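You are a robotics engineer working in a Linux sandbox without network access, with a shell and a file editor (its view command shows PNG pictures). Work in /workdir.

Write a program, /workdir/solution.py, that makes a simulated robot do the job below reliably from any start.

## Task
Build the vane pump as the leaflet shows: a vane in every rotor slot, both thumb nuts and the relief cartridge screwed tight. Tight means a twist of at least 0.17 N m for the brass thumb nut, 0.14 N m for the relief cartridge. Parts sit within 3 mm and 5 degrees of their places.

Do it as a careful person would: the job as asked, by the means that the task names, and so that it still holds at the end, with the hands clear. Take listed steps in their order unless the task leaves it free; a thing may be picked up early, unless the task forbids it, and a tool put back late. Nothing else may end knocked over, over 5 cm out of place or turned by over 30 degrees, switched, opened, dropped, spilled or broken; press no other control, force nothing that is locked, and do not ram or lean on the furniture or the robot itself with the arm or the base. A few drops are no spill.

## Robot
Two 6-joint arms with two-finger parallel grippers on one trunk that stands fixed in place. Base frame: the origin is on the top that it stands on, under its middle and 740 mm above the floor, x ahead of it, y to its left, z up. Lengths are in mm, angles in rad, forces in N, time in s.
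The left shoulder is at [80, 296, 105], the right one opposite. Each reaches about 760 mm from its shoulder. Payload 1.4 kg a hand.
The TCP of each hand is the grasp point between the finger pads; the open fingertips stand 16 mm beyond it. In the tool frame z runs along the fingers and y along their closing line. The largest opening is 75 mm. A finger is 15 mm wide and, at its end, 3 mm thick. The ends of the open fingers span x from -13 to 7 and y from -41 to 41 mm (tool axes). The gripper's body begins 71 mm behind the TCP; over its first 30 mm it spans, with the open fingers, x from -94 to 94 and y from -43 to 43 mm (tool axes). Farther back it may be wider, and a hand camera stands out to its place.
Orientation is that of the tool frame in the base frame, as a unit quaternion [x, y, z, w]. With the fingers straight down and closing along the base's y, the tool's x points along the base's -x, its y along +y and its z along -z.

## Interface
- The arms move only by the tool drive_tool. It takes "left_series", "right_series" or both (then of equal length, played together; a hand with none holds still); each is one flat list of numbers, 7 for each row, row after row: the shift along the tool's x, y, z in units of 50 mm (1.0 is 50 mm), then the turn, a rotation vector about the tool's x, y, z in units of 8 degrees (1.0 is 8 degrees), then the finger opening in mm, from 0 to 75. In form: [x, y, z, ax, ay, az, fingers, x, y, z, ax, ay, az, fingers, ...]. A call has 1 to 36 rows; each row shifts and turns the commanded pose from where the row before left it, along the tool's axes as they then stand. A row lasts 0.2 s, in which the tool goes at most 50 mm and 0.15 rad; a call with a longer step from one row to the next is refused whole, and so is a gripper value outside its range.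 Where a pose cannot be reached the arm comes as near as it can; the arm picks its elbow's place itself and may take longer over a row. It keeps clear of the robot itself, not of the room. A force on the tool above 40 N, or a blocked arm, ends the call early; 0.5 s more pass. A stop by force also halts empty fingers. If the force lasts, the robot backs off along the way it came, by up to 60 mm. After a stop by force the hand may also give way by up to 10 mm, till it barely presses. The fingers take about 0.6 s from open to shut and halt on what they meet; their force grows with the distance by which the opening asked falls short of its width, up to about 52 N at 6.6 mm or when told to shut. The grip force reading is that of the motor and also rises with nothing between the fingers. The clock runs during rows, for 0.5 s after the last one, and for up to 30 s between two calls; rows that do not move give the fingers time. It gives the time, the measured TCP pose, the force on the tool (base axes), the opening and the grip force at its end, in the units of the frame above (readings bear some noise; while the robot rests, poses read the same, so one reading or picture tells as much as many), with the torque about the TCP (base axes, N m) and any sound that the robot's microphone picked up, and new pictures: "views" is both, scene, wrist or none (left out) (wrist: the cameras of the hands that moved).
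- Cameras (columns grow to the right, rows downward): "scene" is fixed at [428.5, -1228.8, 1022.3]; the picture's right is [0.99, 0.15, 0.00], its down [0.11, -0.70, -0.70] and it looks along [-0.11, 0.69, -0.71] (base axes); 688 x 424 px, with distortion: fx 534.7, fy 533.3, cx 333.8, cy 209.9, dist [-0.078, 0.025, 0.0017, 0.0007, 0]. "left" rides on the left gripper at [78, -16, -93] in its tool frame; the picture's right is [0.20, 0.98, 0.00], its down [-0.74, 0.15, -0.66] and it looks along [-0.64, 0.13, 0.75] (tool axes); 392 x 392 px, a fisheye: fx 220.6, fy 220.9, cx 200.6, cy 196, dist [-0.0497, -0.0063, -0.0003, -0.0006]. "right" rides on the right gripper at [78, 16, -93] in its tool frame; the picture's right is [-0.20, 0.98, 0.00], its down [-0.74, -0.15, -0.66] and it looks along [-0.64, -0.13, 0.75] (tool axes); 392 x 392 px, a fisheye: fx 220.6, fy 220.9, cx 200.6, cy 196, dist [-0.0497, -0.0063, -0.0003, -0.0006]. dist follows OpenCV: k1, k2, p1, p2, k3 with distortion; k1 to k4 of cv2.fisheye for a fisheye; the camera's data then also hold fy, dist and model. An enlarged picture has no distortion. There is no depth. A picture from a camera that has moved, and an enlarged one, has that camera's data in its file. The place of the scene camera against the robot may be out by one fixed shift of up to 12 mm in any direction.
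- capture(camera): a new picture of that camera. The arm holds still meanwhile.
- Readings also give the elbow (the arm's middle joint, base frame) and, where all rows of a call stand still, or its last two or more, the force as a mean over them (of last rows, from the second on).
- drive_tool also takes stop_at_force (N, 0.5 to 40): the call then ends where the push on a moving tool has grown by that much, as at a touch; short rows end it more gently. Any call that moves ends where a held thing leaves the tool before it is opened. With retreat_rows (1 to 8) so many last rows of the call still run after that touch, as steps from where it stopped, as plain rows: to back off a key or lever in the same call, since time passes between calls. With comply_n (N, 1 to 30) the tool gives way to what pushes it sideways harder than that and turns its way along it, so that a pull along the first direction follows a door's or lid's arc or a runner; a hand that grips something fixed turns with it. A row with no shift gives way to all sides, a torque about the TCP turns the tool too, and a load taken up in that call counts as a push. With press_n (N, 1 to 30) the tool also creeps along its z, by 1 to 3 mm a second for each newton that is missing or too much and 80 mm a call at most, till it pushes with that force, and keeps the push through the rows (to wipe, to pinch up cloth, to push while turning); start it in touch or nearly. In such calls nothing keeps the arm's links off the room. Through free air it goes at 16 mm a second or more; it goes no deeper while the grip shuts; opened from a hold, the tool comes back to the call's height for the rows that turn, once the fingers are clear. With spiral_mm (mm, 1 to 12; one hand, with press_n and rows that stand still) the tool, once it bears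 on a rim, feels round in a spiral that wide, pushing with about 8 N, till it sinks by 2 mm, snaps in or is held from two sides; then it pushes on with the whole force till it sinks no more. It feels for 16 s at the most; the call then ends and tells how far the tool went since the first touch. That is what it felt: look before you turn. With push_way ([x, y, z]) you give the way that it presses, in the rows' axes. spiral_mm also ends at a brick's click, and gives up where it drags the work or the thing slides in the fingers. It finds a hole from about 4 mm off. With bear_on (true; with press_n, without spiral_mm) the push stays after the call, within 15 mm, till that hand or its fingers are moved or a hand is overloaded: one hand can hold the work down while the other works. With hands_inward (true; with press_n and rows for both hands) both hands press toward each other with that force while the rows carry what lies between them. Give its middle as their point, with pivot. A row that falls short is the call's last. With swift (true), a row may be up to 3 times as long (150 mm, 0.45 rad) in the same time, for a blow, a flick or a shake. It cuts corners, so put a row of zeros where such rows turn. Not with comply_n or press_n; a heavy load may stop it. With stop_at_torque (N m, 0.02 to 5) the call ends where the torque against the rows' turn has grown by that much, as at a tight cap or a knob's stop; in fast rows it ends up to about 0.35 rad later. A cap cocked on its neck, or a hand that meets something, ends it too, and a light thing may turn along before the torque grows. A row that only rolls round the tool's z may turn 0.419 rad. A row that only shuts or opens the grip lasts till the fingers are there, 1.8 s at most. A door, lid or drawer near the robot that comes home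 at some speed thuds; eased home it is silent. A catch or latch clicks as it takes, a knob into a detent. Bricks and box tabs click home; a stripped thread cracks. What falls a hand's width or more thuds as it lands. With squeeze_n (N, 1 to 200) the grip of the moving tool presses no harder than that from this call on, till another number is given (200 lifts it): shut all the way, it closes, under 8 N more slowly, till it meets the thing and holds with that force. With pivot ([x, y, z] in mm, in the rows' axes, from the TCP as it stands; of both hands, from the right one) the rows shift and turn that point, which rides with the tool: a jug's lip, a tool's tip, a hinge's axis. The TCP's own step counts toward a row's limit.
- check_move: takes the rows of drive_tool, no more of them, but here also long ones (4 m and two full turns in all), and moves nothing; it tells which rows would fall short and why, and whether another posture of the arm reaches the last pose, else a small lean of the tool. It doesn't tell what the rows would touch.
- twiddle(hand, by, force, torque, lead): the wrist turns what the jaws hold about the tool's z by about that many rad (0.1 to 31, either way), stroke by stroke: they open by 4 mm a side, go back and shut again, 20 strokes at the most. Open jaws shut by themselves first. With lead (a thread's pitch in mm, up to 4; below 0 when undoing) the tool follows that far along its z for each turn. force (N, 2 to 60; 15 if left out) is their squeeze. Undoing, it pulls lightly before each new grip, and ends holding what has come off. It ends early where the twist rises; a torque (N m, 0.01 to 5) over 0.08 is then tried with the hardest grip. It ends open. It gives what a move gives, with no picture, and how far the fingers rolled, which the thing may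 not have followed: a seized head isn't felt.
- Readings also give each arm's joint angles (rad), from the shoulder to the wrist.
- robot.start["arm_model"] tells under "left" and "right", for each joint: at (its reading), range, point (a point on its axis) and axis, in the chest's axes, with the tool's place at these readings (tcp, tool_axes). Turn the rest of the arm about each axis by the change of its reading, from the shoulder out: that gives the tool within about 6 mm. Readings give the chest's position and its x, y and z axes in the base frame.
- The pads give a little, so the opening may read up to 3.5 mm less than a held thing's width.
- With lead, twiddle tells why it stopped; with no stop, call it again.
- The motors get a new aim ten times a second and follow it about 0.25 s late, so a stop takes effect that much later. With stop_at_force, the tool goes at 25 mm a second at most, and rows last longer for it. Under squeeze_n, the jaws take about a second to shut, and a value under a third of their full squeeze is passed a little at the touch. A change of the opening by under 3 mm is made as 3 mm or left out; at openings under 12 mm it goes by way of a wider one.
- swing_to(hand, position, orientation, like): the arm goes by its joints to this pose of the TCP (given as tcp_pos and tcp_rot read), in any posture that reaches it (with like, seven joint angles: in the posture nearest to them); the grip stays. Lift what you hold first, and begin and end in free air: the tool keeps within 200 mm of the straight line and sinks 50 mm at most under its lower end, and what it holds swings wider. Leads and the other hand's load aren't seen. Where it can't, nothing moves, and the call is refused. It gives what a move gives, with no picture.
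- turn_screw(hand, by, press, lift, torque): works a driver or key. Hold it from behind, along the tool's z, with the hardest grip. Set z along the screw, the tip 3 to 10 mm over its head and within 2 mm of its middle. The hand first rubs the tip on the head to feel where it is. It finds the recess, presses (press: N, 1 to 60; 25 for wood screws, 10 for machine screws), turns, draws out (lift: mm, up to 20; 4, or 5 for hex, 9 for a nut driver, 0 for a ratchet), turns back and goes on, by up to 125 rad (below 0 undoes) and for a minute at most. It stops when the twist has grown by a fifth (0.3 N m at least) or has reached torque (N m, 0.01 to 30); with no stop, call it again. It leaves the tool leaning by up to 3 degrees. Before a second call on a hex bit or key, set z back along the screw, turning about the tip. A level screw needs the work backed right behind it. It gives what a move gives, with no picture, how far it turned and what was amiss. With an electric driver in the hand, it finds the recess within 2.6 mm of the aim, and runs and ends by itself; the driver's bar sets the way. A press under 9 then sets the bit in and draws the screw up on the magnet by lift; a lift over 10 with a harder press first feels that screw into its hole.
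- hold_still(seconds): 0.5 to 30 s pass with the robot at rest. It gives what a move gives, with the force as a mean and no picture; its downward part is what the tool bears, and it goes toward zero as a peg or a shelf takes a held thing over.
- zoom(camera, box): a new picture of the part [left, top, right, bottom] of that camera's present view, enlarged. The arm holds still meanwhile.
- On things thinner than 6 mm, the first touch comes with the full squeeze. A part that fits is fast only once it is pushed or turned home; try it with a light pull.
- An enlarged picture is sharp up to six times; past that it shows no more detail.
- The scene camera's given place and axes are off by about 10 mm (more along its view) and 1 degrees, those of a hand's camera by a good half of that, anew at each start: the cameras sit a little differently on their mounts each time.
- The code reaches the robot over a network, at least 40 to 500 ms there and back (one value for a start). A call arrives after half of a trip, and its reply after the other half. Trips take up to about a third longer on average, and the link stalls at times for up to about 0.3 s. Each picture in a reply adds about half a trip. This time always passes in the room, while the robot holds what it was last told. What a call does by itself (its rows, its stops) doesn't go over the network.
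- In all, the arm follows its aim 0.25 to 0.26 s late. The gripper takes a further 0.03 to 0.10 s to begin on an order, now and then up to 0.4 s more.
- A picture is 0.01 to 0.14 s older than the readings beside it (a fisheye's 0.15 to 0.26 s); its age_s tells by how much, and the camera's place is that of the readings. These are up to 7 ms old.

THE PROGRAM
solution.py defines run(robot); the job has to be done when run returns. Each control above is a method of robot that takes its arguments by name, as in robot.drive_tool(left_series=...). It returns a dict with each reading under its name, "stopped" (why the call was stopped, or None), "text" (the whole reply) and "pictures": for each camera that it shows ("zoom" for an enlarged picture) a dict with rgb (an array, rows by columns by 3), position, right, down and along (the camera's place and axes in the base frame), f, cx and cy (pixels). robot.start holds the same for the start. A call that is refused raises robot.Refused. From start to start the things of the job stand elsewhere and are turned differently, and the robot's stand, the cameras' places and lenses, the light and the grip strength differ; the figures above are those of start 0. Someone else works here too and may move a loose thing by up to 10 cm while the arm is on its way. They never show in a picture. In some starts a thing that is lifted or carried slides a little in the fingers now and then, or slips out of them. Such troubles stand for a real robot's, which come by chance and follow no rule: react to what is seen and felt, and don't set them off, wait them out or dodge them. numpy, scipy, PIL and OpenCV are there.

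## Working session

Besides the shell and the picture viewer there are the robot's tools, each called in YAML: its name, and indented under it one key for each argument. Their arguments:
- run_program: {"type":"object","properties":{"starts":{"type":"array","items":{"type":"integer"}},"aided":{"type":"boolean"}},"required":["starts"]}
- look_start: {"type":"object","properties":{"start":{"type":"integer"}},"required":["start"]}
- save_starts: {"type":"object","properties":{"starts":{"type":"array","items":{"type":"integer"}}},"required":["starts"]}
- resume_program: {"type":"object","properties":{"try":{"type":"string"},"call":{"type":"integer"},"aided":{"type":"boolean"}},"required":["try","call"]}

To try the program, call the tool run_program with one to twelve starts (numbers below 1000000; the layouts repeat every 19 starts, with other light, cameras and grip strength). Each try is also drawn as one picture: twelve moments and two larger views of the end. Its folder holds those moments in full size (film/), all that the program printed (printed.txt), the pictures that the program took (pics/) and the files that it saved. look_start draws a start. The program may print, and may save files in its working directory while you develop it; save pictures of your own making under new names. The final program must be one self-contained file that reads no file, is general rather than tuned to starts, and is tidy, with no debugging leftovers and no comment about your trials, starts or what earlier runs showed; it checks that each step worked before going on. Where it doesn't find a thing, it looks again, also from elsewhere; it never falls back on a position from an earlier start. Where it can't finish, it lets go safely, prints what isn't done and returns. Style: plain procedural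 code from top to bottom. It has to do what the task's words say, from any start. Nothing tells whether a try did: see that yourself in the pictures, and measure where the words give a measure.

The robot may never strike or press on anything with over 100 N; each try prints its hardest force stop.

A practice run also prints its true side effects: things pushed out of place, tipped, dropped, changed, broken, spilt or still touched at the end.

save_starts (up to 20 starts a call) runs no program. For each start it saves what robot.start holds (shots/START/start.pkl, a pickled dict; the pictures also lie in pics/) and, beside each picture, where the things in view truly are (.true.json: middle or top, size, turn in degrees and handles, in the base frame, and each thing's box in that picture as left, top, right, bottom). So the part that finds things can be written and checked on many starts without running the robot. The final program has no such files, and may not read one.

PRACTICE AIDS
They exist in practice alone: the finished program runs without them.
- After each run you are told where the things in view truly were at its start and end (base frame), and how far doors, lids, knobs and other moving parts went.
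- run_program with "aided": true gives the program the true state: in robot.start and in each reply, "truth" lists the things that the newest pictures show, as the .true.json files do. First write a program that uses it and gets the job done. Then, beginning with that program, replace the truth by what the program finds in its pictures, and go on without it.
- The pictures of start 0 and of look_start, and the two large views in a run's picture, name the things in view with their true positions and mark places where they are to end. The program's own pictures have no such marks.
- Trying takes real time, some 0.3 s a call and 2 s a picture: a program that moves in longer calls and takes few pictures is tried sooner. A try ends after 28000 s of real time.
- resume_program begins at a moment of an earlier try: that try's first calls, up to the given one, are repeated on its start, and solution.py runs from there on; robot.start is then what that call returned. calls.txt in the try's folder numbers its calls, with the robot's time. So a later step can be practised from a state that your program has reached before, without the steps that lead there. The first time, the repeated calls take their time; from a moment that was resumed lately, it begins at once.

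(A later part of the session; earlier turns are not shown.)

```bash
cd /workdir; cat src/f_look.py src/g_find.py
```

```text
# ---------------------------------------------------------------- taking pictures

def lens_pixels(lens, rays):
    """Where rays (x / z, y / z) fall in a camera's own, distorted picture."""
    K = np.array([[lens['f'], 0, lens['cx']], [0, lens['fy'], lens['cy']], [0, 0, 1]])
    rays = np.array(rays, float).reshape(1, -1, 2)
    if lens['model'] == 'fisheye':
        return cv2.fisheye.distortPoints(rays, K, np.array(lens['dist'], float))[0]
    points = np.c_[rays[0], np.ones(rays.shape[1])]
    return cv2.projectPoints(points, np.zeros(3), np.zeros(3), K, np.array(lens['dist'], float))[0][:, 0]


def lens_rays(lens, pixels):
    K = np.array([[lens['f'], 0, lens['cx']], [0, lens['fy'], lens['cy']], [0, 0, 1]])
    undistort = cv2.fisheye.undistortPoints if lens['model'] == 'fisheye' else cv2.undistortPoints
    return undistort(np.array(pixels, float).reshape(1, -1, 2), K, np.array(lens['dist'], float)).reshape(-1, 2)


def enlarge(name, lens, camera, points):
    """An enlarged picture of just that part of a camera's view in which the points lie."""
    d = moved(inv(camera), points)
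    rays = (d[:, :2] / np.maximum(d[:, 2:], 1)).clip(-1.9, 1.9)
    middle, half = (rays.min(0) + rays.max(0)) / 2, np.maximum(np.ptp(rays, axis=0) / 2, 0.05)
    if lens['model'] == 'fisheye':
        half = half.max()
    wanted = np.r_[middle - half, middle + half]
    last = np.array(lens['rgb'].shape[1::-1]) - 1.
    box = lens_pixels(lens, wanted).ravel()
    for _ in range(40):
        box = np.r_[box[:2].clip(0, last - 20), box[2:].clip(20, last)]
        got = lens_rays(lens, box[[[0, 1], [2, 1], [2, 3], [0, 3]]])
        box = box + 0.6 * lens['f'] * (np.arctan(wanted) - np.arctan(np.r_[got.min(0), got.max(0)]))
    low = box[:2].clip(0, last - 20)
    box = np.r_[low, box[2:].clip(low + 20, last)]
    reply = world.robot.zoom(camera=name, box=[float(x) for x in box])
    return make_view(reply['pictures']['zoom'], camera)


def look(arm, points, hand=None):
    """A picture of the points by the hand's camera; hand is the tool's pose in the points' frame."""
    return enlarge(arm.name, arm.lens, (hand_pose(arm) if hand is None else hand) @ arm.mount, points)


def box_points(T, size):
    return moved(T, np.array(list(product((-0.5, 0.5), repeat=3))) * size)


def calibrate_mount(arm):
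    """Finds where the hand's camera truly sits from the outlines of the fingers at two openings."""
    sights = []
    for opening in (25, 75):
        send(arm, [arm.aim] * 3, grip=opening)
        fingers = fingers_shape(arm.width)
        for y in (0,) if opening < 50 else (-42, 42):
            view = look(arm, box_points(shift(0, y, -5), (10, 55, 60)), np.eye(4))
            sights.append((view, fingers, ()))
    spread = (8, 5, 8, 0.006, 0.006, 0.006)
    along = arm.mount[:3, 2]
    fits = [fit(sights, shift(*(depth * along)), spread, (30, 20, 14, 10, 7, 5, 3, 2, 1.3, 0.9), np.eye(4))
            for depth in (0, 10, -10)]
    best = max(fits, key=lambda f: f.score)
    if best.score > 0.4:
        arm.mount = inv(best.T) @ arm.mount


# ---------------------------------------------------------------- learning the arms' errors
# world.belief holds the pump's x, y and yaw, then nine errors for each arm. Each sight of the pump,
# or of a thing that stands level on the table, corrects it.

USUAL_ERRORS = [0, -0.015, 0.005, 0, 0, 0, 0.001, 0, 0.005]
ERROR_SPREAD = [0.01, 0.018, 0.025, 0.055, 0.028, 0.048, 0.001, 0.004, 0.004]
MODEL_NOISE = np.diag([0.5, 0.5, 0.5, 0.003, 0.003, 0.003]) ** 2


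def pump_pose(belief=None):
    x, y, yaw = (world.belief if belief is None else belief)[:3]
    return shift(x, y) @ rot_z(yaw)


def levelled(T, z=0.):
    return shift(*T[:2, 3], z) @ rot_z(yaw_of(T))


def believe(belief, covariance):
    world.belief, world.belief_cov = belief, covariance
    for arm in world.arms:
        arm.base = base_for(arm)


def learn(arm, found, expected, rows=range(6)):
    """Corrects the belief by a fit made from the arm's present pose; expected(belief, T) is where the thing is."""
    in_hand, rows = inv(hand_pose(arm)) @ found.T, list(rows)
    if any(n >= len(rows) and distance(q, arm.read) < 60 for n, q in arm.lessons):
        return True

    def miss(belief):
        T = hand_pose(arm, belief) @ in_hand
        return twist(inv(expected(belief, T)) @ T)[rows]

    belief, P = world.belief, world.belief_cov
    noise = (4 * found.cov + MODEL_NOISE)[np.ix_(rows, rows)]
    for _ in range(3):
        now = miss(belief)
        H = np.array([(miss(belief + 1e-5 * e) - now) / 1e-5 for e in np.eye(len(belief))]).T
        surprise = now + H @ (world.belief - belief)
        weight = inv(H @ P @ H.T + noise)
        belief = world.belief - P @ H.T @ weight @ surprise
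    if surprise @ weight @ surprise > 12 * len(rows):
        return False
    believe(belief, P - P @ H.T @ weight @ H @ P)
    found.T = hand_pose(arm) @ in_hand
    arm.lessons.append((len(rows), arm.read))
    return True


# ---------------------------------------------------------------- looking at things

def new_thing(kind, T, doubt):
    """doubt is how far (mm) the thing may be from T. A thing in a holder has its seat in the holder's frame."""
    thing = Record(kind=kind, T=T, doubt=doubt, rest=T[2, 3], in_hand=None, holder=None, seat=None, fitted=False,
                   seen_by=None)
    world.things.append(thing)
    return thing


def things_of(kind):
    return [thing for thing in world.things if thing.kind.name == kind.name]


def seen_at(arm, thing, T, doubt=0.):
    thing.T, thing.doubt, thing.seen_by = T, doubt, arm
    for other in world.things:
        if other.holder is thing:
            seen_at(arm, other, T @ other.seat, doubt)


def vanes_in(thing):
    """The vanes that stand in the thing, if it is their holder."""
    return [vane for vane in things_of(VANE) if thing in things_of(HOLDER) and vane.holder is thing and vane.in_hand is None]


def screens_for(arm, thing=None):
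    """The shapes that may hide the thing from the hand's camera."""
    hand = hand_pose(arm)
    if arm.held is not None:
        arm.held.T = hand @ arm.held.in_hand
    others = [t for t in world.things if t not in (thing, *vanes_in(thing)) and t.kind is not COVER and t.doubt < 12]
    screens = [placed(hand, fingers_shape(arm.width))]
    for other in others:  # the ring's solid has no bore, so it is kept below the top of the rotor in it
        over = max(0., (other.T - thing.T)[2, 3]) if other.kind is RING and thing in fitted(ROTOR) else 0.
        screens.append(placed(shift(0, 0, -2.5 * other.fitted - over) @ other.T, unmarked(other.kind.shape)))
    return screens


def points_of(thing, grow=0.):
    corners = corners_of(thing.kind.shape)
    return moved(thing.T, np.vstack([corners + grow * way for way in np.r_[np.eye(3), -np.eye(3)]]))


def view_joints(arm, point, away, lean=0., side=0., roll=0.):
    """The joint angles from which the camera sees the point from so far away, if they are free."""
    in_tool = arm.mount[:3, 3] + away * unit(np.array([-0.5, 0.1 * arm.side, 0.86]))
    T = shift(*point) @ rot_z(bearing_of(arm, point)) @ rot_y(-lean) @ rot_x(side) @ rot_z(roll) @ DOWN @ shift(*-in_tool)
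    q = joints_for(arm, T)
    if slack(arm, q) < 0.01 + arm.doubt / 300 or failures_near(arm, q) or gaps(arm, q, room_for(arm)).min() < MARGIN:
        return None
    tall = [placed(t.T, unmarked(t.kind.shape)) for t in world.things
            if t.kind is LEAFLET or t.kind is PUMP and norm(point[:2] - t.T[:2, 3]) > 60]
    return None if hidden((T @ arm.mount)[:3, 3], np.array([point]), joined(MAST, *tall).solids)[0] else q


def go_to_view(arm, point, away, rolls=(0, 0.8, -0.8, 1.6, -1.6)):
    """Brings the camera to about so far from the point, as upright as it can. Tells whether it could."""
    for farther, lean, roll in product((1, 1.2, 0.8, 1.5, 0.65, 1.9, 2.4), (0, 0.15, 0.3, 0.5, 0.7), rolls):
        q = view_joints(arm, point, away * farther, lean, 0, roll)
        if q is not None and route(arm, q) is not None:
            travel(arm, q)
            return True
    return False


def merit(found, length):
    """The score of a fit, less if not so long a stretch of its edges shows."""
    return found.score * min(found.length / length, 1)


def best_fit(sights, starts, spread, widths=(5, 3, 2, 1.3, 0.9, 0.7), length=1.):
    return max((fit(sights, T, spread, widths) for T in starts), key=lambda found: merit(found, length))


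def sight_pump(arm):
    """Measures where the pump is against the hand, and learns from it. Tells whether it was seen."""
    pump = world.pump
    pump.T = pump_pose()
    view = look(arm, points_of(pump, 3 + min(pump.doubt + arm.doubt, 25)))
    screens = screens_for(arm, pump)
    sights, T = [(view, PUMP.shape, screens)], pump_pose()
    found = fit(sights, T, (4, 4, 4, 0.03, 0.03, 0.03), (8, 5, 3, 2, 1.3, 0.9, 0.7))
    if found.score < 0.33 or arm.doubt > 3:
        starts = [U for z in (0, -arm.doubt / 3, arm.doubt / 3)
                  for _, U in search(view, PUMP.shape, shift(0, 0, z) @ T, 15 + pump.doubt + arm.doubt,
                                     np.arange(-3, 4) * 2.5 * DEG, 1.5, screens, 1)]
        found = best_fit(sights, starts + [found.T], (10, 10, 15, 0.06, 0.06, 0.06), (14, 10, 7, 5, 3, 2, 1.3, 0.9, 0.7))
    note('pump', arm, view, found, T)
    if found.score < 0.25 or not learn(arm, found, lambda belief, T: pump_pose(belief)):
        return False
    seen_at(arm, pump, found.T)
    arm.doubt /= 3
    return True


def colours_at(view, T, points):
    return sample(view.rgb, project(view, moved(T, points))).astype(float)


def vane_shows(view, T, in_pocket):
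    """Whether the picture is brick red where the top of a vane at T would be. By a pocket, a dark red will do."""
    red, green, blue = np.median(colours_at(view, T, list(product((-4, -2, 0, 2, 4), (-0.7, 0, 0.7), (23.5,)))), axis=0)
    note('red', red - 2 * green + blue, (red + 4) / (green + 4))
    return red + 4 > 1.17 * (green + 4) if in_pocket else red - 2 * green + blue > 10


def sight_thing(arm, thing, radius=10., turn=0.1, view=None):
    """Measures a thing that stands level on the table or in its holder. Tells whether it is there."""
    if thing in vanes_in(thing.holder):
        view = look(arm, points_of(thing, 38))
        return sight_thing(arm, thing.holder, radius, turn / 2, view) and vane_shows(view, thing.T, True)
    kind, T = thing.kind, levelled(thing.T, thing.T[2, 3] if thing.seen_by is arm or thing.rest is None else thing.rest)
    view = view or look(arm, points_of(thing, radius))
    shape, screens = joined(kind.shape, *[placed(vane.seat, VANE.shape) for vane in vanes_in(thing)]), screens_for(arm, thing)
    grain = max(0.3, 1.5 * norm(view.T[:3, 3] - T[:3, 3]) / view.f)
    steps = int(min(turn, kind.period / 2) * kind.radius / (2 * grain))
    turns = np.arange(-steps, steps + 1) * 2 * grain / kind.radius
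    starts = [U @ spin for _, U in search(view, shape, T, radius, turns, grain, screens, 2) for spin in kind.spins]
    spread = (3, 3, 2.5, 0.1 if kind.rolls else 0.012, 0.012, 0.1)
    found = best_fit([(view, shape, screens)], starts, spread, (7, 5, 3, 2, 1.3, 0.9, 0.7))
    note(kind.name, arm, view, found, thing.T)
    if found.score < min(0.22, 0.035 * radius):  # between the fingers, a thing lies in the hand's shadow
        return False
    if kind.rolls:
        own = found.T @ kind.turned
        found.T = own @ rot_z(np.arctan(own[2, 1] / own[2, 0])) @ inv(kind.turned)
    found.T = found.T @ rot_z(kind.period * round(wrap(yaw_of(T) - yaw_of(found.T)) / kind.period))
    if thing.rest is not None:
        learn(arm, found, lambda belief, T: levelled(T, thing.rest), (2, 4) if kind.rolls else (2, 3, 4))
    seen_at(arm, thing, found.T, max(0., (norm((view.T - T)[:3, 3]) - 220) / 35))
    for twin in things_of(kind):
        if twin is not thing and twin.holder is None and norm((twin.T - thing.T)[:3, 3]) < kind.radius + twin.doubt:
            world.things.remove(twin)
    return True


def lose(thing):
    """Forgets a thing and what it holds, so that it is looked for again."""
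    world.things = [other for other in world.things if thing not in (other, other.holder)]
    world.last_seen[thing.kind.name] = thing.T[:3, 3] * [1, 1, 0]
    if thing.holder is not None and thing.holder.kind is HOLDER:
        thing.holder.doubt = 10.


def sight_or_lose(arm, thing, radius, turn=0.1):
    if not sight_thing(arm, thing, radius, turn):
        if not thing.fitted:
            lose(thing)
        raise Trouble('the %s is not where it was' % thing.kind.name)


def holds(arm):
    """Whether the thing that was taken still keeps the fingers apart."""
    return arm.width > 0.5 * arm.held.gripped


def sight_held(arm, known=True, least=0.1):
    """Measures how the held thing sits in the fingers; the fit has to score at least least.

    If that is known, it is taken to sit as before or to have slid down, unless another pose fits clearly better.
    """
    if not holds(arm):
        raise Trouble('the %s has slipped out' % arm.held.kind.name)
    thing, hand = arm.held, hand_pose(arm)
    thing.T = hand @ thing.in_hand
    pads = hand @ shift(0, 0, 12) @ rot_y(np.arctan2(-hand[2, 0], -hand[2, 2]))
    view = look(arm, points_of(thing, 5))
    fingers = [placed(hand, fingers_shape(arm.width))]
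    sights = [[(view, placed(inv(pads) @ thing.T @ spin, thing.kind.shape), fingers)] for spin in thing.kind.spins]
    widths, spread = (10, 7, 5, 3, 2, 1.3, 0.9, 0.7), (1.5, 0.5, 1.5, 0.015, 0.06, 0.03)
    length = 0.75 * fit(sights[0], pads, spread, (0.7,)).length + 1
    fits = [(0., best_fit(sight, [pads @ shift(x, 0, x) for x in (0, 1.5, -1.5)], spread, widths, length)) for sight in sights]
    for sight, z in product(sights if known else (), (0, 2, 4, 6)):
        fits.append((0.06 if z else 0.08, fit(sight, pads @ shift(0, 0, z), (0.1, 0.1, 0.7, 0.002, 0.004, 0.002))))
    if max(found.score for _, found in fits) < 0.3 or abs(arm.width - thing.gripped) > 2:
        far = [pads @ shift(x, 0, z) @ rot_y(a) for x, z, a in product((-4, 0, 4), (0, 4, 8), (-0.2, 0, 0.2))]
        far += [pads @ rot_z(a) for a in (-0.36, -0.18, 0.18, 0.36) if thing.kind is not VANE]
        rough = best_fit(sights[0], far, (3, 0.5, 3, 0.06, 0.15, 0.1), (20, 14) + widths, length)
        fits += [(-0.08, fit(sight, rough.T, spread, widths)) for sight in sights]
    found = max(fits, key=lambda pair: pair[0] + merit(pair[1], length))[1]
    T = found.T @ inv(pads) @ thing.T
    note('held ' + thing.kind.name, arm, view, Record(T=T, score=found.score, length=found.length), thing.T)
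    if found.score < least:
        raise Trouble('the %s does not sit in the fingers as it should' % thing.kind.name)
    thing.T, thing.in_hand, thing.gripped = T, inv(hand) @ T, arm.width


def calibrate_arm(arm):
    """Looks at the pump from several sides."""
    middle = moved(world.pump.T, (20, 0, 40))
    for away, side, roll in ((300, 0, 0), (260, 0, 1.1), (250, 0.2, -1.1), (240, -0.2, 0.3), (235, 0, 1.9), (235, 0, -1.9)):
        q = next((q for lean in (0, 0.15, 0.3, 0.5, 0.7) for far in (1, 1.3)
                  if (q := view_joints(arm, middle, away * far, lean, side, roll)) is not None), None)
        if q is not None and route(arm, q) is not None:
            travel(arm, q)
            sight_pump(arm)
    if arm.doubt > 10:
        raise Trouble('the %s camera does not see the pump' % arm.name)


def note(*_):
    pass


# ---------------------------------------------------------------- finding things

def blobs(mask, least):
    """The area and middle of each patch of the mask, largest first."""
    _, _, stats, middles = cv2.connectedComponentsWithStats(mask.astype(np.uint8))
    return [(stats[k, 4], middles[k]) for k in np.argsort(-stats[:, 4]) if k and stats[k, 4] > least]


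def pumps_in(view, screens):
    """Fits the pump to each blue patch that lies before the robot."""
    centre, grain = np.array([350., 0.]), 4.
    rgb, real = top_view(view, centre, 400, 30, grain)
    r, g, b = np.moveaxis(rgb.astype(float), 2, 0)
    blue = cv2.morphologyEx((real & (b > 1.6 * r + 6) & (b > g)).astype(np.uint8), cv2.MORPH_CLOSE, np.ones((3, 3)))
    places = [centre + middle * grain - 400 for area, middle in blobs(blue, 60) if area < 2500]
    return [best_fit([(view, PUMP.shape, screens)],
                     [T for _, T in search(view, PUMP.shape, shift(*p), 60, np.arange(48) * 7.5 * DEG, 2.5, screens)],
                     (20, 20, 15, 0.04, 0.04, 0.1), (5, 3, 2, 1.3, 0.9)) for p in places[:4]]


def leaflet_in(view, screens, T, radius):
    starts = [U for x in (-radius, radius) for _, U in
              search(view, LEAFLET.shape, T @ shift(x / 2), radius, np.arange(-7, 8) * 3 * DEG, 4., screens)]
    return best_fit([(view, LEAFLET.shape, screens)], starts, (20, 20, 10, 0.02, 0.02, 0.1), (6, 4, 3, 2, 1.5))


def wide_view(arm):
    camera = hand_pose(arm) @ arm.mount
    return look(arm, moved(camera, np.c_[rectangle(190, 190), np.full(4, 100)]))


def scene_view(points):
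    return enlarge('scene', world.scene, camera_pose(world.scene), points)


def find_pump_and_leaflet():
    """Looks over the bench with all three cameras, with the arms drawn in."""
    for ahead in (0, 250, -250):
        sights = []
        for arm in world.arms:
            travel(arm, tucked(bearing_of(arm, (380, ahead))))
        for arm in world.arms:
            sights.append((wide_view(arm), screens_for(arm)))
        sights.append((scene_view(box_points(shift(450, ahead, 130), (500, 700, 260))), []))
        pumps = [found for view, screens in sights for found in pumps_in(view, screens) if found.length > 250]
        pump = max(pumps, key=lambda found: found.score, default=None)
        if pump is None or pump.score < 0.26:
            continue
        leaflets = [leaflet_in(view, screens, levelled(pump.T) @ shift(0, 210), 80) for view, screens in sights]
        note('first', sights, pumps, leaflets)
        leaflet = max(leaflets, key=lambda found: merit(found, 800))
        if leaflet.score > 0.2:
            world.belief[:3] = *pump.T[:2, 3], yaw_of(pump.T)
            world.pump = new_thing(PUMP, pump_pose(), 30.)
            world.leaflet = new_thing(LEAFLET, levelled(leaflet.T), 40.)
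            return
    raise Trouble('the pump and its leaflet were not found')


def sight_leaflet(arm):
    leaflet = world.leaflet
    travel(arm, survey_joints(bearing_of(arm, leaflet.T[:3, 3]), True))
    view = wide_view(arm)
    found = leaflet_in(view, screens_for(arm, leaflet), leaflet.T, 40)
    note('leaflet', arm, view, found, leaflet.T)
    if found.score > 0.2:
        leaflet.T, leaflet.doubt = levelled(found.T), 10.


# What is looked for on the bench: the kind, how many there are, the least score of its fit, the area
# (mm²) of its patch, and by how much that is redder, bluer and brighter than the bench (as logarithms).
SOUGHT = [(PLATE, 1, 0.3, (1200, 7000), lambda red, blue, light: (red > 0.12) & (blue < -0.12)),
          (NUT, 2, 0.23, (130, 1400), lambda red, blue, light: (red > 0.1) & (blue < -0.17)),
          (LYING_CARTRIDGE, 1, 0.28, (130, 2200), lambda red, blue, light: (red > 0.55) & (blue > -0.2)),
          (HOLDER, 1, 0.39, (5000, 17000), lambda red, blue, light: (red > 0.07) & (blue > -0.2)),
          (BLOCK, 1, 0.52, (1200, 5000), lambda red, blue, light: (red > 0.07) & (blue > 0.02) & (light > 0.05)),
          (RING, 1, 0.38, (1800, 11000), lambda red, blue, light: (red < 0.3) & (light < -0.5)),
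          (ROTOR, 1, 0.36, (600, 4500), lambda red, blue, light: (red > 0.04) & (red < 0.35) & (blue > 0.02) | (light < -0.45)),
          (COVER, 1, 0.37, (1200, 7500), lambda red, blue, light: (blue - red > 0.1) & (light > -0.6))]
BENCH, CELL = 700, 3.5  # the half width of the bench as it is mapped round an arm, and the map's grain


def survey_joints(swing, far):
    return np.array([swing, -0.4, 1.4, 1.42, 0, 0]) if far else tucked(swing)


def missing(kind):
    number = next(number for sought, number, *_ in SOUGHT if sought.name == kind.name)
    return number - len(things_of(kind))


def bench_map(arm, view):
    """The places of the bench as this view shows them from above, their tints, and which of them show."""
    centre = view.T[:2, 3] + 300 * unit(view.T[:2, 2])
    rgb, real = top_view(view, centre, BENCH, 10, CELL)
    ticks = (np.arange(len(real)) - len(real) // 2) * CELL
    places = np.dstack([*np.meshgrid(centre[0] + ticks, centre[1] + ticks), np.full(real.shape, 10.)])
    real &= (project(view, places)[..., 1] < 0.7 * len(view.rgb)) & (norm(places - view.T[:3, 3], axis=2) < 950)
    real &= np.min([norm(places - a.base, axis=2) for a in world.arms], axis=0) < 850
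    tall = [placed(t.T, unmarked(t.kind.shape)) for t in world.things if t.kind in (PUMP, LEAFLET) or t.fitted]
    behind = np.zeros_like(real)
    behind[real] = hidden(view.T[:3, 3], places[real] - 6 * UP, joined(screens_for(arm)[0], *tall).solids)
    real &= cv2.dilate(behind.astype(np.uint8), np.ones((5, 5))) == 0
    filled = np.where(real[..., None], rgb, np.median(rgb[real], axis=0) if real.any() else 0).astype(np.uint8)
    bench = cv2.medianBlur(filled, 61) + 6.
    red, green, blue = np.moveaxis(np.log((filled + 6.) / bench), 2, 0)
    return places, (red - green, blue - green, green), real & (bench[..., 1] > 1.02 * bench[..., ::2].max(2))


def identify(arm, name, place, thing=None):
    """Fits the thing of that name, turned any way, to an enlarged picture of the place.

    Once it has been lost, it may also have fallen over. Returns the kind that fits best, and its fit.
    """
    kinds = [kind for kind in [row[0] for row in SOUGHT] + FALLEN * (name in world.last_seen) if kind.name == name]
    radius = 12 + kinds[0].radius / 3
    size = 2 * kinds[0].radius + radius
    view, screens = look(arm, box_points(shift(*place), (size, size, 30 if len(kinds) == 1 else size))), screens_for(arm, thing)
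    fits = []
    for kind in kinds:
        grain = max(kind.radius / 50, 1.5 * norm(view.T[:3, 3] - place) / view.f)
        T, turns = shift(*place[:2], kind.rest), np.arange(0, kind.period, 2 * grain / kind.radius)
        starts = [U @ spin for _, U in search(view, kind.shape, T, radius, turns, grain, screens) for spin in kind.spins]
        spread = (5, 5, 3 + arm.doubt / 3, 0.1 if kind.rolls else 0.02, 0.02, 0.1)
        fits.append((kind, best_fit([(view, kind.shape, screens)], starts, spread, (7, 5, 3, 2, 1.3, 0.9, 0.7))))
        note('? ' + kind.name, arm, view, fits[-1][1], T)
    return max(fits, key=lambda pair: merit(pair[1], 150))


def spot_things(arm):
    """Looks for the missing things from where the arm is."""
    wide = wide_view(arm)
    note('wide', arm, wide, Record(T=np.eye(4), score=0, length=0), np.eye(4))
    places, tints, real = bench_map(arm, wide)
    for kind, _, score, (least, most), has_tint in SOUGHT:
        mask = cv2.morphologyEx((has_tint(*tints) & real).astype(np.uint8), cv2.MORPH_CLOSE, np.ones((3, 3)))
        mask = cv2.morphologyEx(mask, cv2.MORPH_OPEN, np.ones((2, 2)))
        for area, middle in blobs(mask, least / CELL ** 2):
            place = places[round(middle[1]), round(middle[0])]
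            taken = any(norm(t.T[:2, 3] - place[:2]) < 0.5 * t.kind.radius + 12 + 25 * (t.kind.name == kind.name)
                        for t in world.things[2:])
            if area * CELL ** 2 > most or taken or not missing(kind):
                continue
            lies_as, found = identify(arm, kind.name, place)
            if found.score > score and found.length > 150:
                new_thing(lies_as, levelled(found.T, lies_as.rest), 2 + arm.doubt + norm(wide.T[:3, 3] - place) / 50)


def survey(arm, kinds):
    """Looks all round till none of these kinds is missing."""
    for far, swing in product((False, True), (0.3, -0.5, -1.3, -2., 1.1)):
        q = survey_joints(arm.side * swing, far)
        if any(map(missing, kinds)) and gaps(arm, q, room_for(arm)).min() > MARGIN and route(arm, q) is not None:
            travel(arm, q)
            spot_things(arm)


def count_vanes(arm, holder):
    """Notes the vanes that stand in the holder. It looks from more sides while some are missing."""
    for rolls in ((0, 0.8, -0.8), (1.6, 0.8), (-1.6, -0.8)):
        if (len(things_of(VANE)) < 8 and go_to_view(arm, holder.T[:3, 3], 230, rolls)
                and sight_thing(arm, holder, 20, 0.1)):
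            view = look(arm, points_of(holder, 20))
            for S in IN_POCKET:
                known = any(np.allclose(S[:, 3], vane.seat[:, 3]) for vane in vanes_in(holder))
                if not known and vane_shows(view, holder.T @ S, True):
                    vane = new_thing(VANE, holder.T @ S, 0.)
                    vane.holder, vane.seat, vane.rest, vane.seen_by = holder, S, S[2, 3], arm


def prepare(robot):
    world.robot, world.things, world.last_seen, world.scene = robot, [], {}, robot.start['pictures']['scene']
    world.arms = [new_arm('left', 1, robot.start), new_arm('right', -1, robot.start)]
    believe(np.r_[0, 0, 0, USUAL_ERRORS, USUAL_ERRORS], np.diag(np.r_[40, 40, 0.1, ERROR_SPREAD, ERROR_SPREAD] ** 2))
    take_reading(robot.start)


def ready_arms():
    for arm in world.arms:
        travel(arm, raised(arm, true_joints(arm), 25))
        travel(arm, tucked(arm.read[0]))
        calibrate_mount(arm)
```

```bash
cd /workdir; cat src/h_hand.py
```

```text
# ---------------------------------------------------------------- taking hold and letting go
# A grasp holds G, the tool's pose in the frame of the thing, the thing's width there, and a price.

def opening_for(width, spare):
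    return min(75., max(13., width + 2 * spare))


def grasps_of(kind, tilts=TILTS, makeshift=False):
    """Grasps, each with a price for being tilted or off the thing's middle line."""
    grips = kind.makeshift if makeshift else [(rot_z(turn), kind.width) for turn in kind.turns]
    return [Record(G=shift(0, 0, kind.tip + 5.7 * abs(sin(tilt))) @ grip @ DOWN @ rot_y(tilt) @ shift(0, 0, -16),
                   price=0.3 * (tilt != 0) + norm(grip[:2, 3]) / 20 + abs(wrap(yaw_of(grip), PI)) * (kind.turns is FLANKS),
                   width=width, seat=None)
            for (grip, width), tilt in product(grips, tilts)]


def strain(arm, poses, least):
    """A price for the postures that these tool poses call for; None if a joint has less than least to spare."""
    price = 0
    for T in poses:
        q = joints_for(arm, T) if T[2, 2] < -0.5 else [np.nan]
        spare = slack(arm, q)
        if spare < least:
            return None
        awkward = 0.1 * abs(q[5]) + 6 * max(0, 0.06 - spare) + max(0, 0.7 - q[2]) + 2 * (PI - tilt_of(T))
        price = max(price, awkward + failures_near(arm, q))
    return price


def cheapest(arm, options, spare, but, least, hover=False):
    """Yields those options in which the arm clears the table, and all else by least, the cheapest first.

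    The fingers are open by spare on each side. With least below zero, a joint may be at its stop.
    """
    priced = [(strain(arm, option.poses, 0.012 if least > 0 else -0.008), option) for option in options]
    rooms = {width: room_for(arm, opening_for(width, spare), but, 0) for width in {option.width for option in options}}
    for price, option in sorted(((p + option.price, option) for p, option in priced if p is not None), key=lambda o: o[0]):
        postures = [joints_for(arm, T) for T in option.poses] + [backed(arm, option.poses[0])] * hover
        free = np.min([gaps(arm, q, rooms[option.width]) for q in postures], axis=0)
        if free[0] < min(least, 0.3) or free[1:].min() < least:
            continue
        from_robot = gaps(arm, postures[0], rooms[option.width], 5)[[1, 2, 3, -1]].min()
        if from_robot > 55 or permitted(arm, option.poses[0], opening_for(option.width, spare)):
            yield Record(price=price, G=option.G, width=option.width, seat=option.seat)


def takes(arm, thing, T, grasps):
    """Yields the grasps by which the arm can take the thing when it is at T."""
    T = T if thing.rest is None else levelled(T, thing.rest)
    options = [Record(**vars(g), poses=[T @ g.G, T @ g.G @ shift(0, 0, -22), shift(0, 0, 14) @ T @ g.G]) for g in grasps]
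    return cheapest(arm, options, 7, [thing, thing.holder], 3, hover=True)


def puts(arm, thing, seats, rise, grasps, least=0.5):
    """Yields the grasps and seats for which the arm can lower the thing from rise onto the seat."""
    heights = [shift(0, 0, h) for h in np.linspace(thing.kind.drop, rise, 3)]
    options = [Record(G=g.G, price=g.price, width=g.width, seat=seat, poses=[H @ seat @ g.G for H in heights])
               for g, seat in product(grasps, seats)]
    return cheapest(arm, options, 4, [thing] + things_of(HOLDER) * (thing.kind is VANE), least)


def present_grasp(arm):
    return Record(G=inv(arm.held.in_hand), width=arm.held.gripped + 1, price=0)


def park(arm):
    """Draws the arm in and turns it away from the other."""
    for swing in (0.5, 0.9, 0.1, 1.3):
        q = tucked(arm.side * swing)
        if distance(q, true_joints(arm)) < 25:
            return
        if gaps(arm, q, room_for(arm)).min() > MARGIN and route(arm, q) is not None:
            return travel(arm, q)


def pick(arm, thing, grasp):
    """Takes the thing by the grasp and lifts it."""
    name, G = thing.kind.name, grasp.G
    anchor(arm)
    arm.failures.append(joints_for(arm, thing.T @ G))
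    travel(arm, backed(arm, thing.T @ G), opening_for(grasp.width, 7))
    before = thing.T
    if not sight_thing(arm, thing, 8 + thing.doubt):
        sight_or_lose(arm, thing, 35)
    if norm((thing.T - before)[:2, 3]) > 9 and not any(takes(arm, thing, thing.T, [grasp])):
        raise Trouble('the %s lies otherwise than it seemed' % name)
    T = thing.T @ G
    line(arm, T @ shift(0, 0, -22), 12)
    line(arm, shift(0, 0, 2) @ T, 7, start=T @ shift(0, 0, -22))
    sight_or_lose(arm, thing, 4, 0.04)
    T = thing.T @ G
    miss = settle(arm, joints_for(arm, T), (0, 0, 14), (1.3, 0.9, 0.025, 0.025))
    if miss > 3:
        raise Trouble('the fingers did not get round the ' + name)
    set_grip(arm, 0, squeeze_n=200)
    in_hand = inv(hand_pose(arm)) @ thing.T
    note('picked', name, 'miss %.1f' % miss, twist(in_hand @ G), 'width', arm.width, world.reply[arm.name + '_gripper_force'])
    if abs(arm.width - grasp.width + 1) > min(2 + grasp.width / 12, 0.5 * grasp.width):
        thing.doubt = 15.
        raise Trouble('the fingers did not close on the ' + name)
    arm.held, thing.gripped, thing.in_hand, thing.holder = thing, arm.width, shift(0, -in_hand[1, 3]) @ in_hand, None
    if thing.rest is None:
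        line(arm, shift(0, 0, thing.kind.entry + 10) @ T, 5)
    else:
        line(arm, shift(0, 0, 14) @ T, 5)
        line(arm, tool_pose(arm, backed(arm, T, 12)), 15)
    sight_held(arm, known=False, least=0.2)
    arm.failures.pop()


def release(arm):
    """Notes that the held thing is no longer in the hand, and returns it."""
    thing, arm.held = arm.held, None
    thing.T, thing.in_hand = hand_pose(arm) @ thing.in_hand, None
    return thing


def lift(arm, rise):
    line(arm, tool_pose(arm, raised(arm, true_joints(arm), rise)), 8)


def let_go(arm, rise):
    """Opens the fingers a little and draws them up and away."""
    width = release(arm).gripped + 1
    send(arm, [arm.read + arm.bias])
    set_grip(arm, opening_for(width, 4))
    lift(arm, rise)


def height_over(arm, seat):
    return (hand_pose(arm) @ arm.held.in_hand)[2, 3] - seat[2, 3]


def dip_step(arm, q, depth):
    """The step from the joint angles q that lowers the held thing by depth.

    The shoulder does it alone, which leaves the thing in line; close to the base the wrist has to help.
    """
    frames = link_poses(arm, q)
    point = (frames[6] @ arm.held.in_hand @ arm.held.kind.turned)[:3, 3]
    J = np.array([np.cross(F[:3, 1], point - F[:3, 3]) for F in (frames[1], frames[3])]).T
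    steep = norm(J[:2, 0]) < -0.55 * J[2, 0]
    shoulder, wrist = (-depth / J[2, 0], 0) if steep else np.linalg.lstsq(J, -depth * UP, rcond=None)[0]
    return np.array([0, shoulder, 0, wrist, 0, 0])


def dip(arm, depth):
    return nudge(arm, dip_step(arm, true_joints(arm), depth), rows=4)


def dip_till_borne(arm, seat):
    stalls = 0
    while stalls < 2 and (before := height_over(arm, seat)) > -7:
        dip(arm, 6 + 3 * stalls)
        stalls = stalls + 1 if before - height_over(arm, seat) < 2.5 else 0
        note('dip', before, height_over(arm, seat), world.reply[arm.name + '_contact_force'])


def lower_to(arm, seat, height, step=5.):
    """Moves the held thing straight up or down to that height over its seat."""
    tool = seat @ inv(arm.held.in_hand)
    line(arm, shift(0, 0, height) @ tool, step, start=shift(0, 0, height_over(arm, seat)) @ tool)


def carry_over(arm, seat, height):
    arm.held.holder = None
    travel(arm, joints_for(arm, shift(0, 0, height) @ seat @ inv(arm.held.in_hand)))


def line_up(arm, seat, height, gap):
    """Brings the held thing to where a dip by gap leaves it so high over its seat."""
    T = shift(0, 0, height) @ seat @ inv(arm.held.in_hand)
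    q = joints_for(arm, T)
    if slack(arm, q) < -0.015:
        raise Trouble('the seat of the %s is out of reach' % arm.held.kind.name)
    q -= dip_step(arm, q, gap)
    if distance(q, true_joints(arm)) > 9:
        line(arm, tool_pose(arm, q), 5)
    return settle(arm, q, (arm.held.in_hand @ arm.held.kind.turned)[:3, 3], arm.held.kind.tolerance)


def sight_seat(arm, holder, S):
    """Measures anew where the place S of the holder's frame is, from higher up if need be."""
    for _ in range(3):
        if sight_pump(arm) if holder is world.pump else sight_thing(arm, holder, 5):
            return holder.T @ S
        lift(arm, 20)
    raise Trouble('the %s does not show' % holder.kind.name)


def offer(arm, holder, S, entry):
    """Lines the held thing up over the holder's seat S and dips it past the height entry. Returns the seat."""
    arm.held.holder, arm.held.seat = holder, S
    for _ in range(4):
        sight_held(arm)
        seat, before = sight_seat(arm, holder, S), arm.read
        miss = line_up(arm, seat, entry - 0.7, 4.2)
        note('lined', 'miss %.1f' % miss, twist(inv(seat) @ hand_pose(arm) @ arm.held.in_hand), 'moved %.1f' % distance(before, arm.read))
        if distance(before, arm.read) < 1.5:
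            break
    if miss > 4:
        raise Trouble('the %s does not come in line with its seat' % arm.held.kind.name)
    dip(arm, height_over(arm, seat) - entry + 6)
    note('dipped', twist(inv(seat) @ hand_pose(arm) @ arm.held.in_hand), 'entry', entry, world.reply[arm.name + '_contact_force'])
    return seat


def insert(arm, holder, S, entry, depth):
    """Brings the held thing into its seat, from the height entry down to depth.

    Tells whether it has gone in. If not, it is lifted again.
    """
    seat, last = offer(arm, holder, S, entry), entry - 0.5
    while depth + 2.3 < (height := height_over(arm, seat)) < last - 1:
        if entry - depth < 11:
            dip(arm, height - depth + 1.5)
        else:
            lower_to(arm, seat, max(height - 15, depth - 1.5))
        note('lowered', twist(inv(seat) @ hand_pose(arm) @ arm.held.in_hand), world.reply[arm.name + '_contact_force'])
        last = height
    if height > depth + 2.3:
        lower_to(arm, seat, entry + 9)
    return height <= depth + 2.3


def set_down(arm, seat):
    """Puts the held thing on the table, or a vane into a pocket of the holder."""
    thing = arm.held
    carry_over(arm, seat, 30)
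    if thing.kind is VANE:
        holder = things_of(HOLDER)[0]
        S = inv(holder.T) @ seat
        if not any(insert(arm, holder, S, 8, 0) for _ in range(3)):
            raise Trouble('the vane does not go into a pocket')
    else:
        sight_held(arm, least=0)
        lower_to(arm, seat, 8, 8)
        dip_till_borne(arm, seat)
    note('set down', twist(inv(seat) @ hand_pose(arm) @ thing.in_hand))
    let_go(arm, 30)
    thing.rest, thing.doubt, thing.seen_by = seat[2, 3], 3., arm


def free_seats(arm, thing):
    """Yields, for each free place that is well within this arm's reach, the ways the thing may stand there."""
    if thing.kind is VANE:
        for holder, S in product(things_of(HOLDER), IN_POCKET):
            if all(norm((holder.T @ S - vane.T)[:3, 3]) > 15 or vane is arm.held for vane in things_of(VANE)):
                yield [holder.T @ S, holder.T @ S @ rot_z(PI)]
        return
    planes = room_for(arm, but=[thing]).planes
    for r, a in product((300, 260, 340, 220, 380, 420), np.arange(80, -50, -10) * DEG):
        spot = np.r_[arm.base[:2] + r * np.array([cos(a), -arm.side * sin(a)]), thing.kind.rest]
        if (spot @ planes[:3] + planes[3]).reshape(-1, len(BEARINGS)).max(1)[1:].min() > thing.kind.radius + 25:
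            yield [shift(*spot) @ rot_z(yaw) for yaw in np.arange(0, 2 * PI, PI / 4 if thing.kind.period < PI else PI / 8)]


def put_back(arm):
    """Sets the held thing down at a free place nearby."""
    thing, here = arm.held, hand_pose(arm)[:2, 3]
    for seats in sorted(free_seats(arm, thing), key=lambda seats: norm(seats[0][:2, 3] - here)):
        for put in puts(arm, thing, seats, 30, [present_grasp(arm)], -1):
            if route(arm, joints_for(arm, shift(0, 0, 30) @ put.seat @ put.G)) is not None:
                return set_down(arm, put.seat)
    raise Trouble('there is no place to put the %s down' % thing.kind.name)
```

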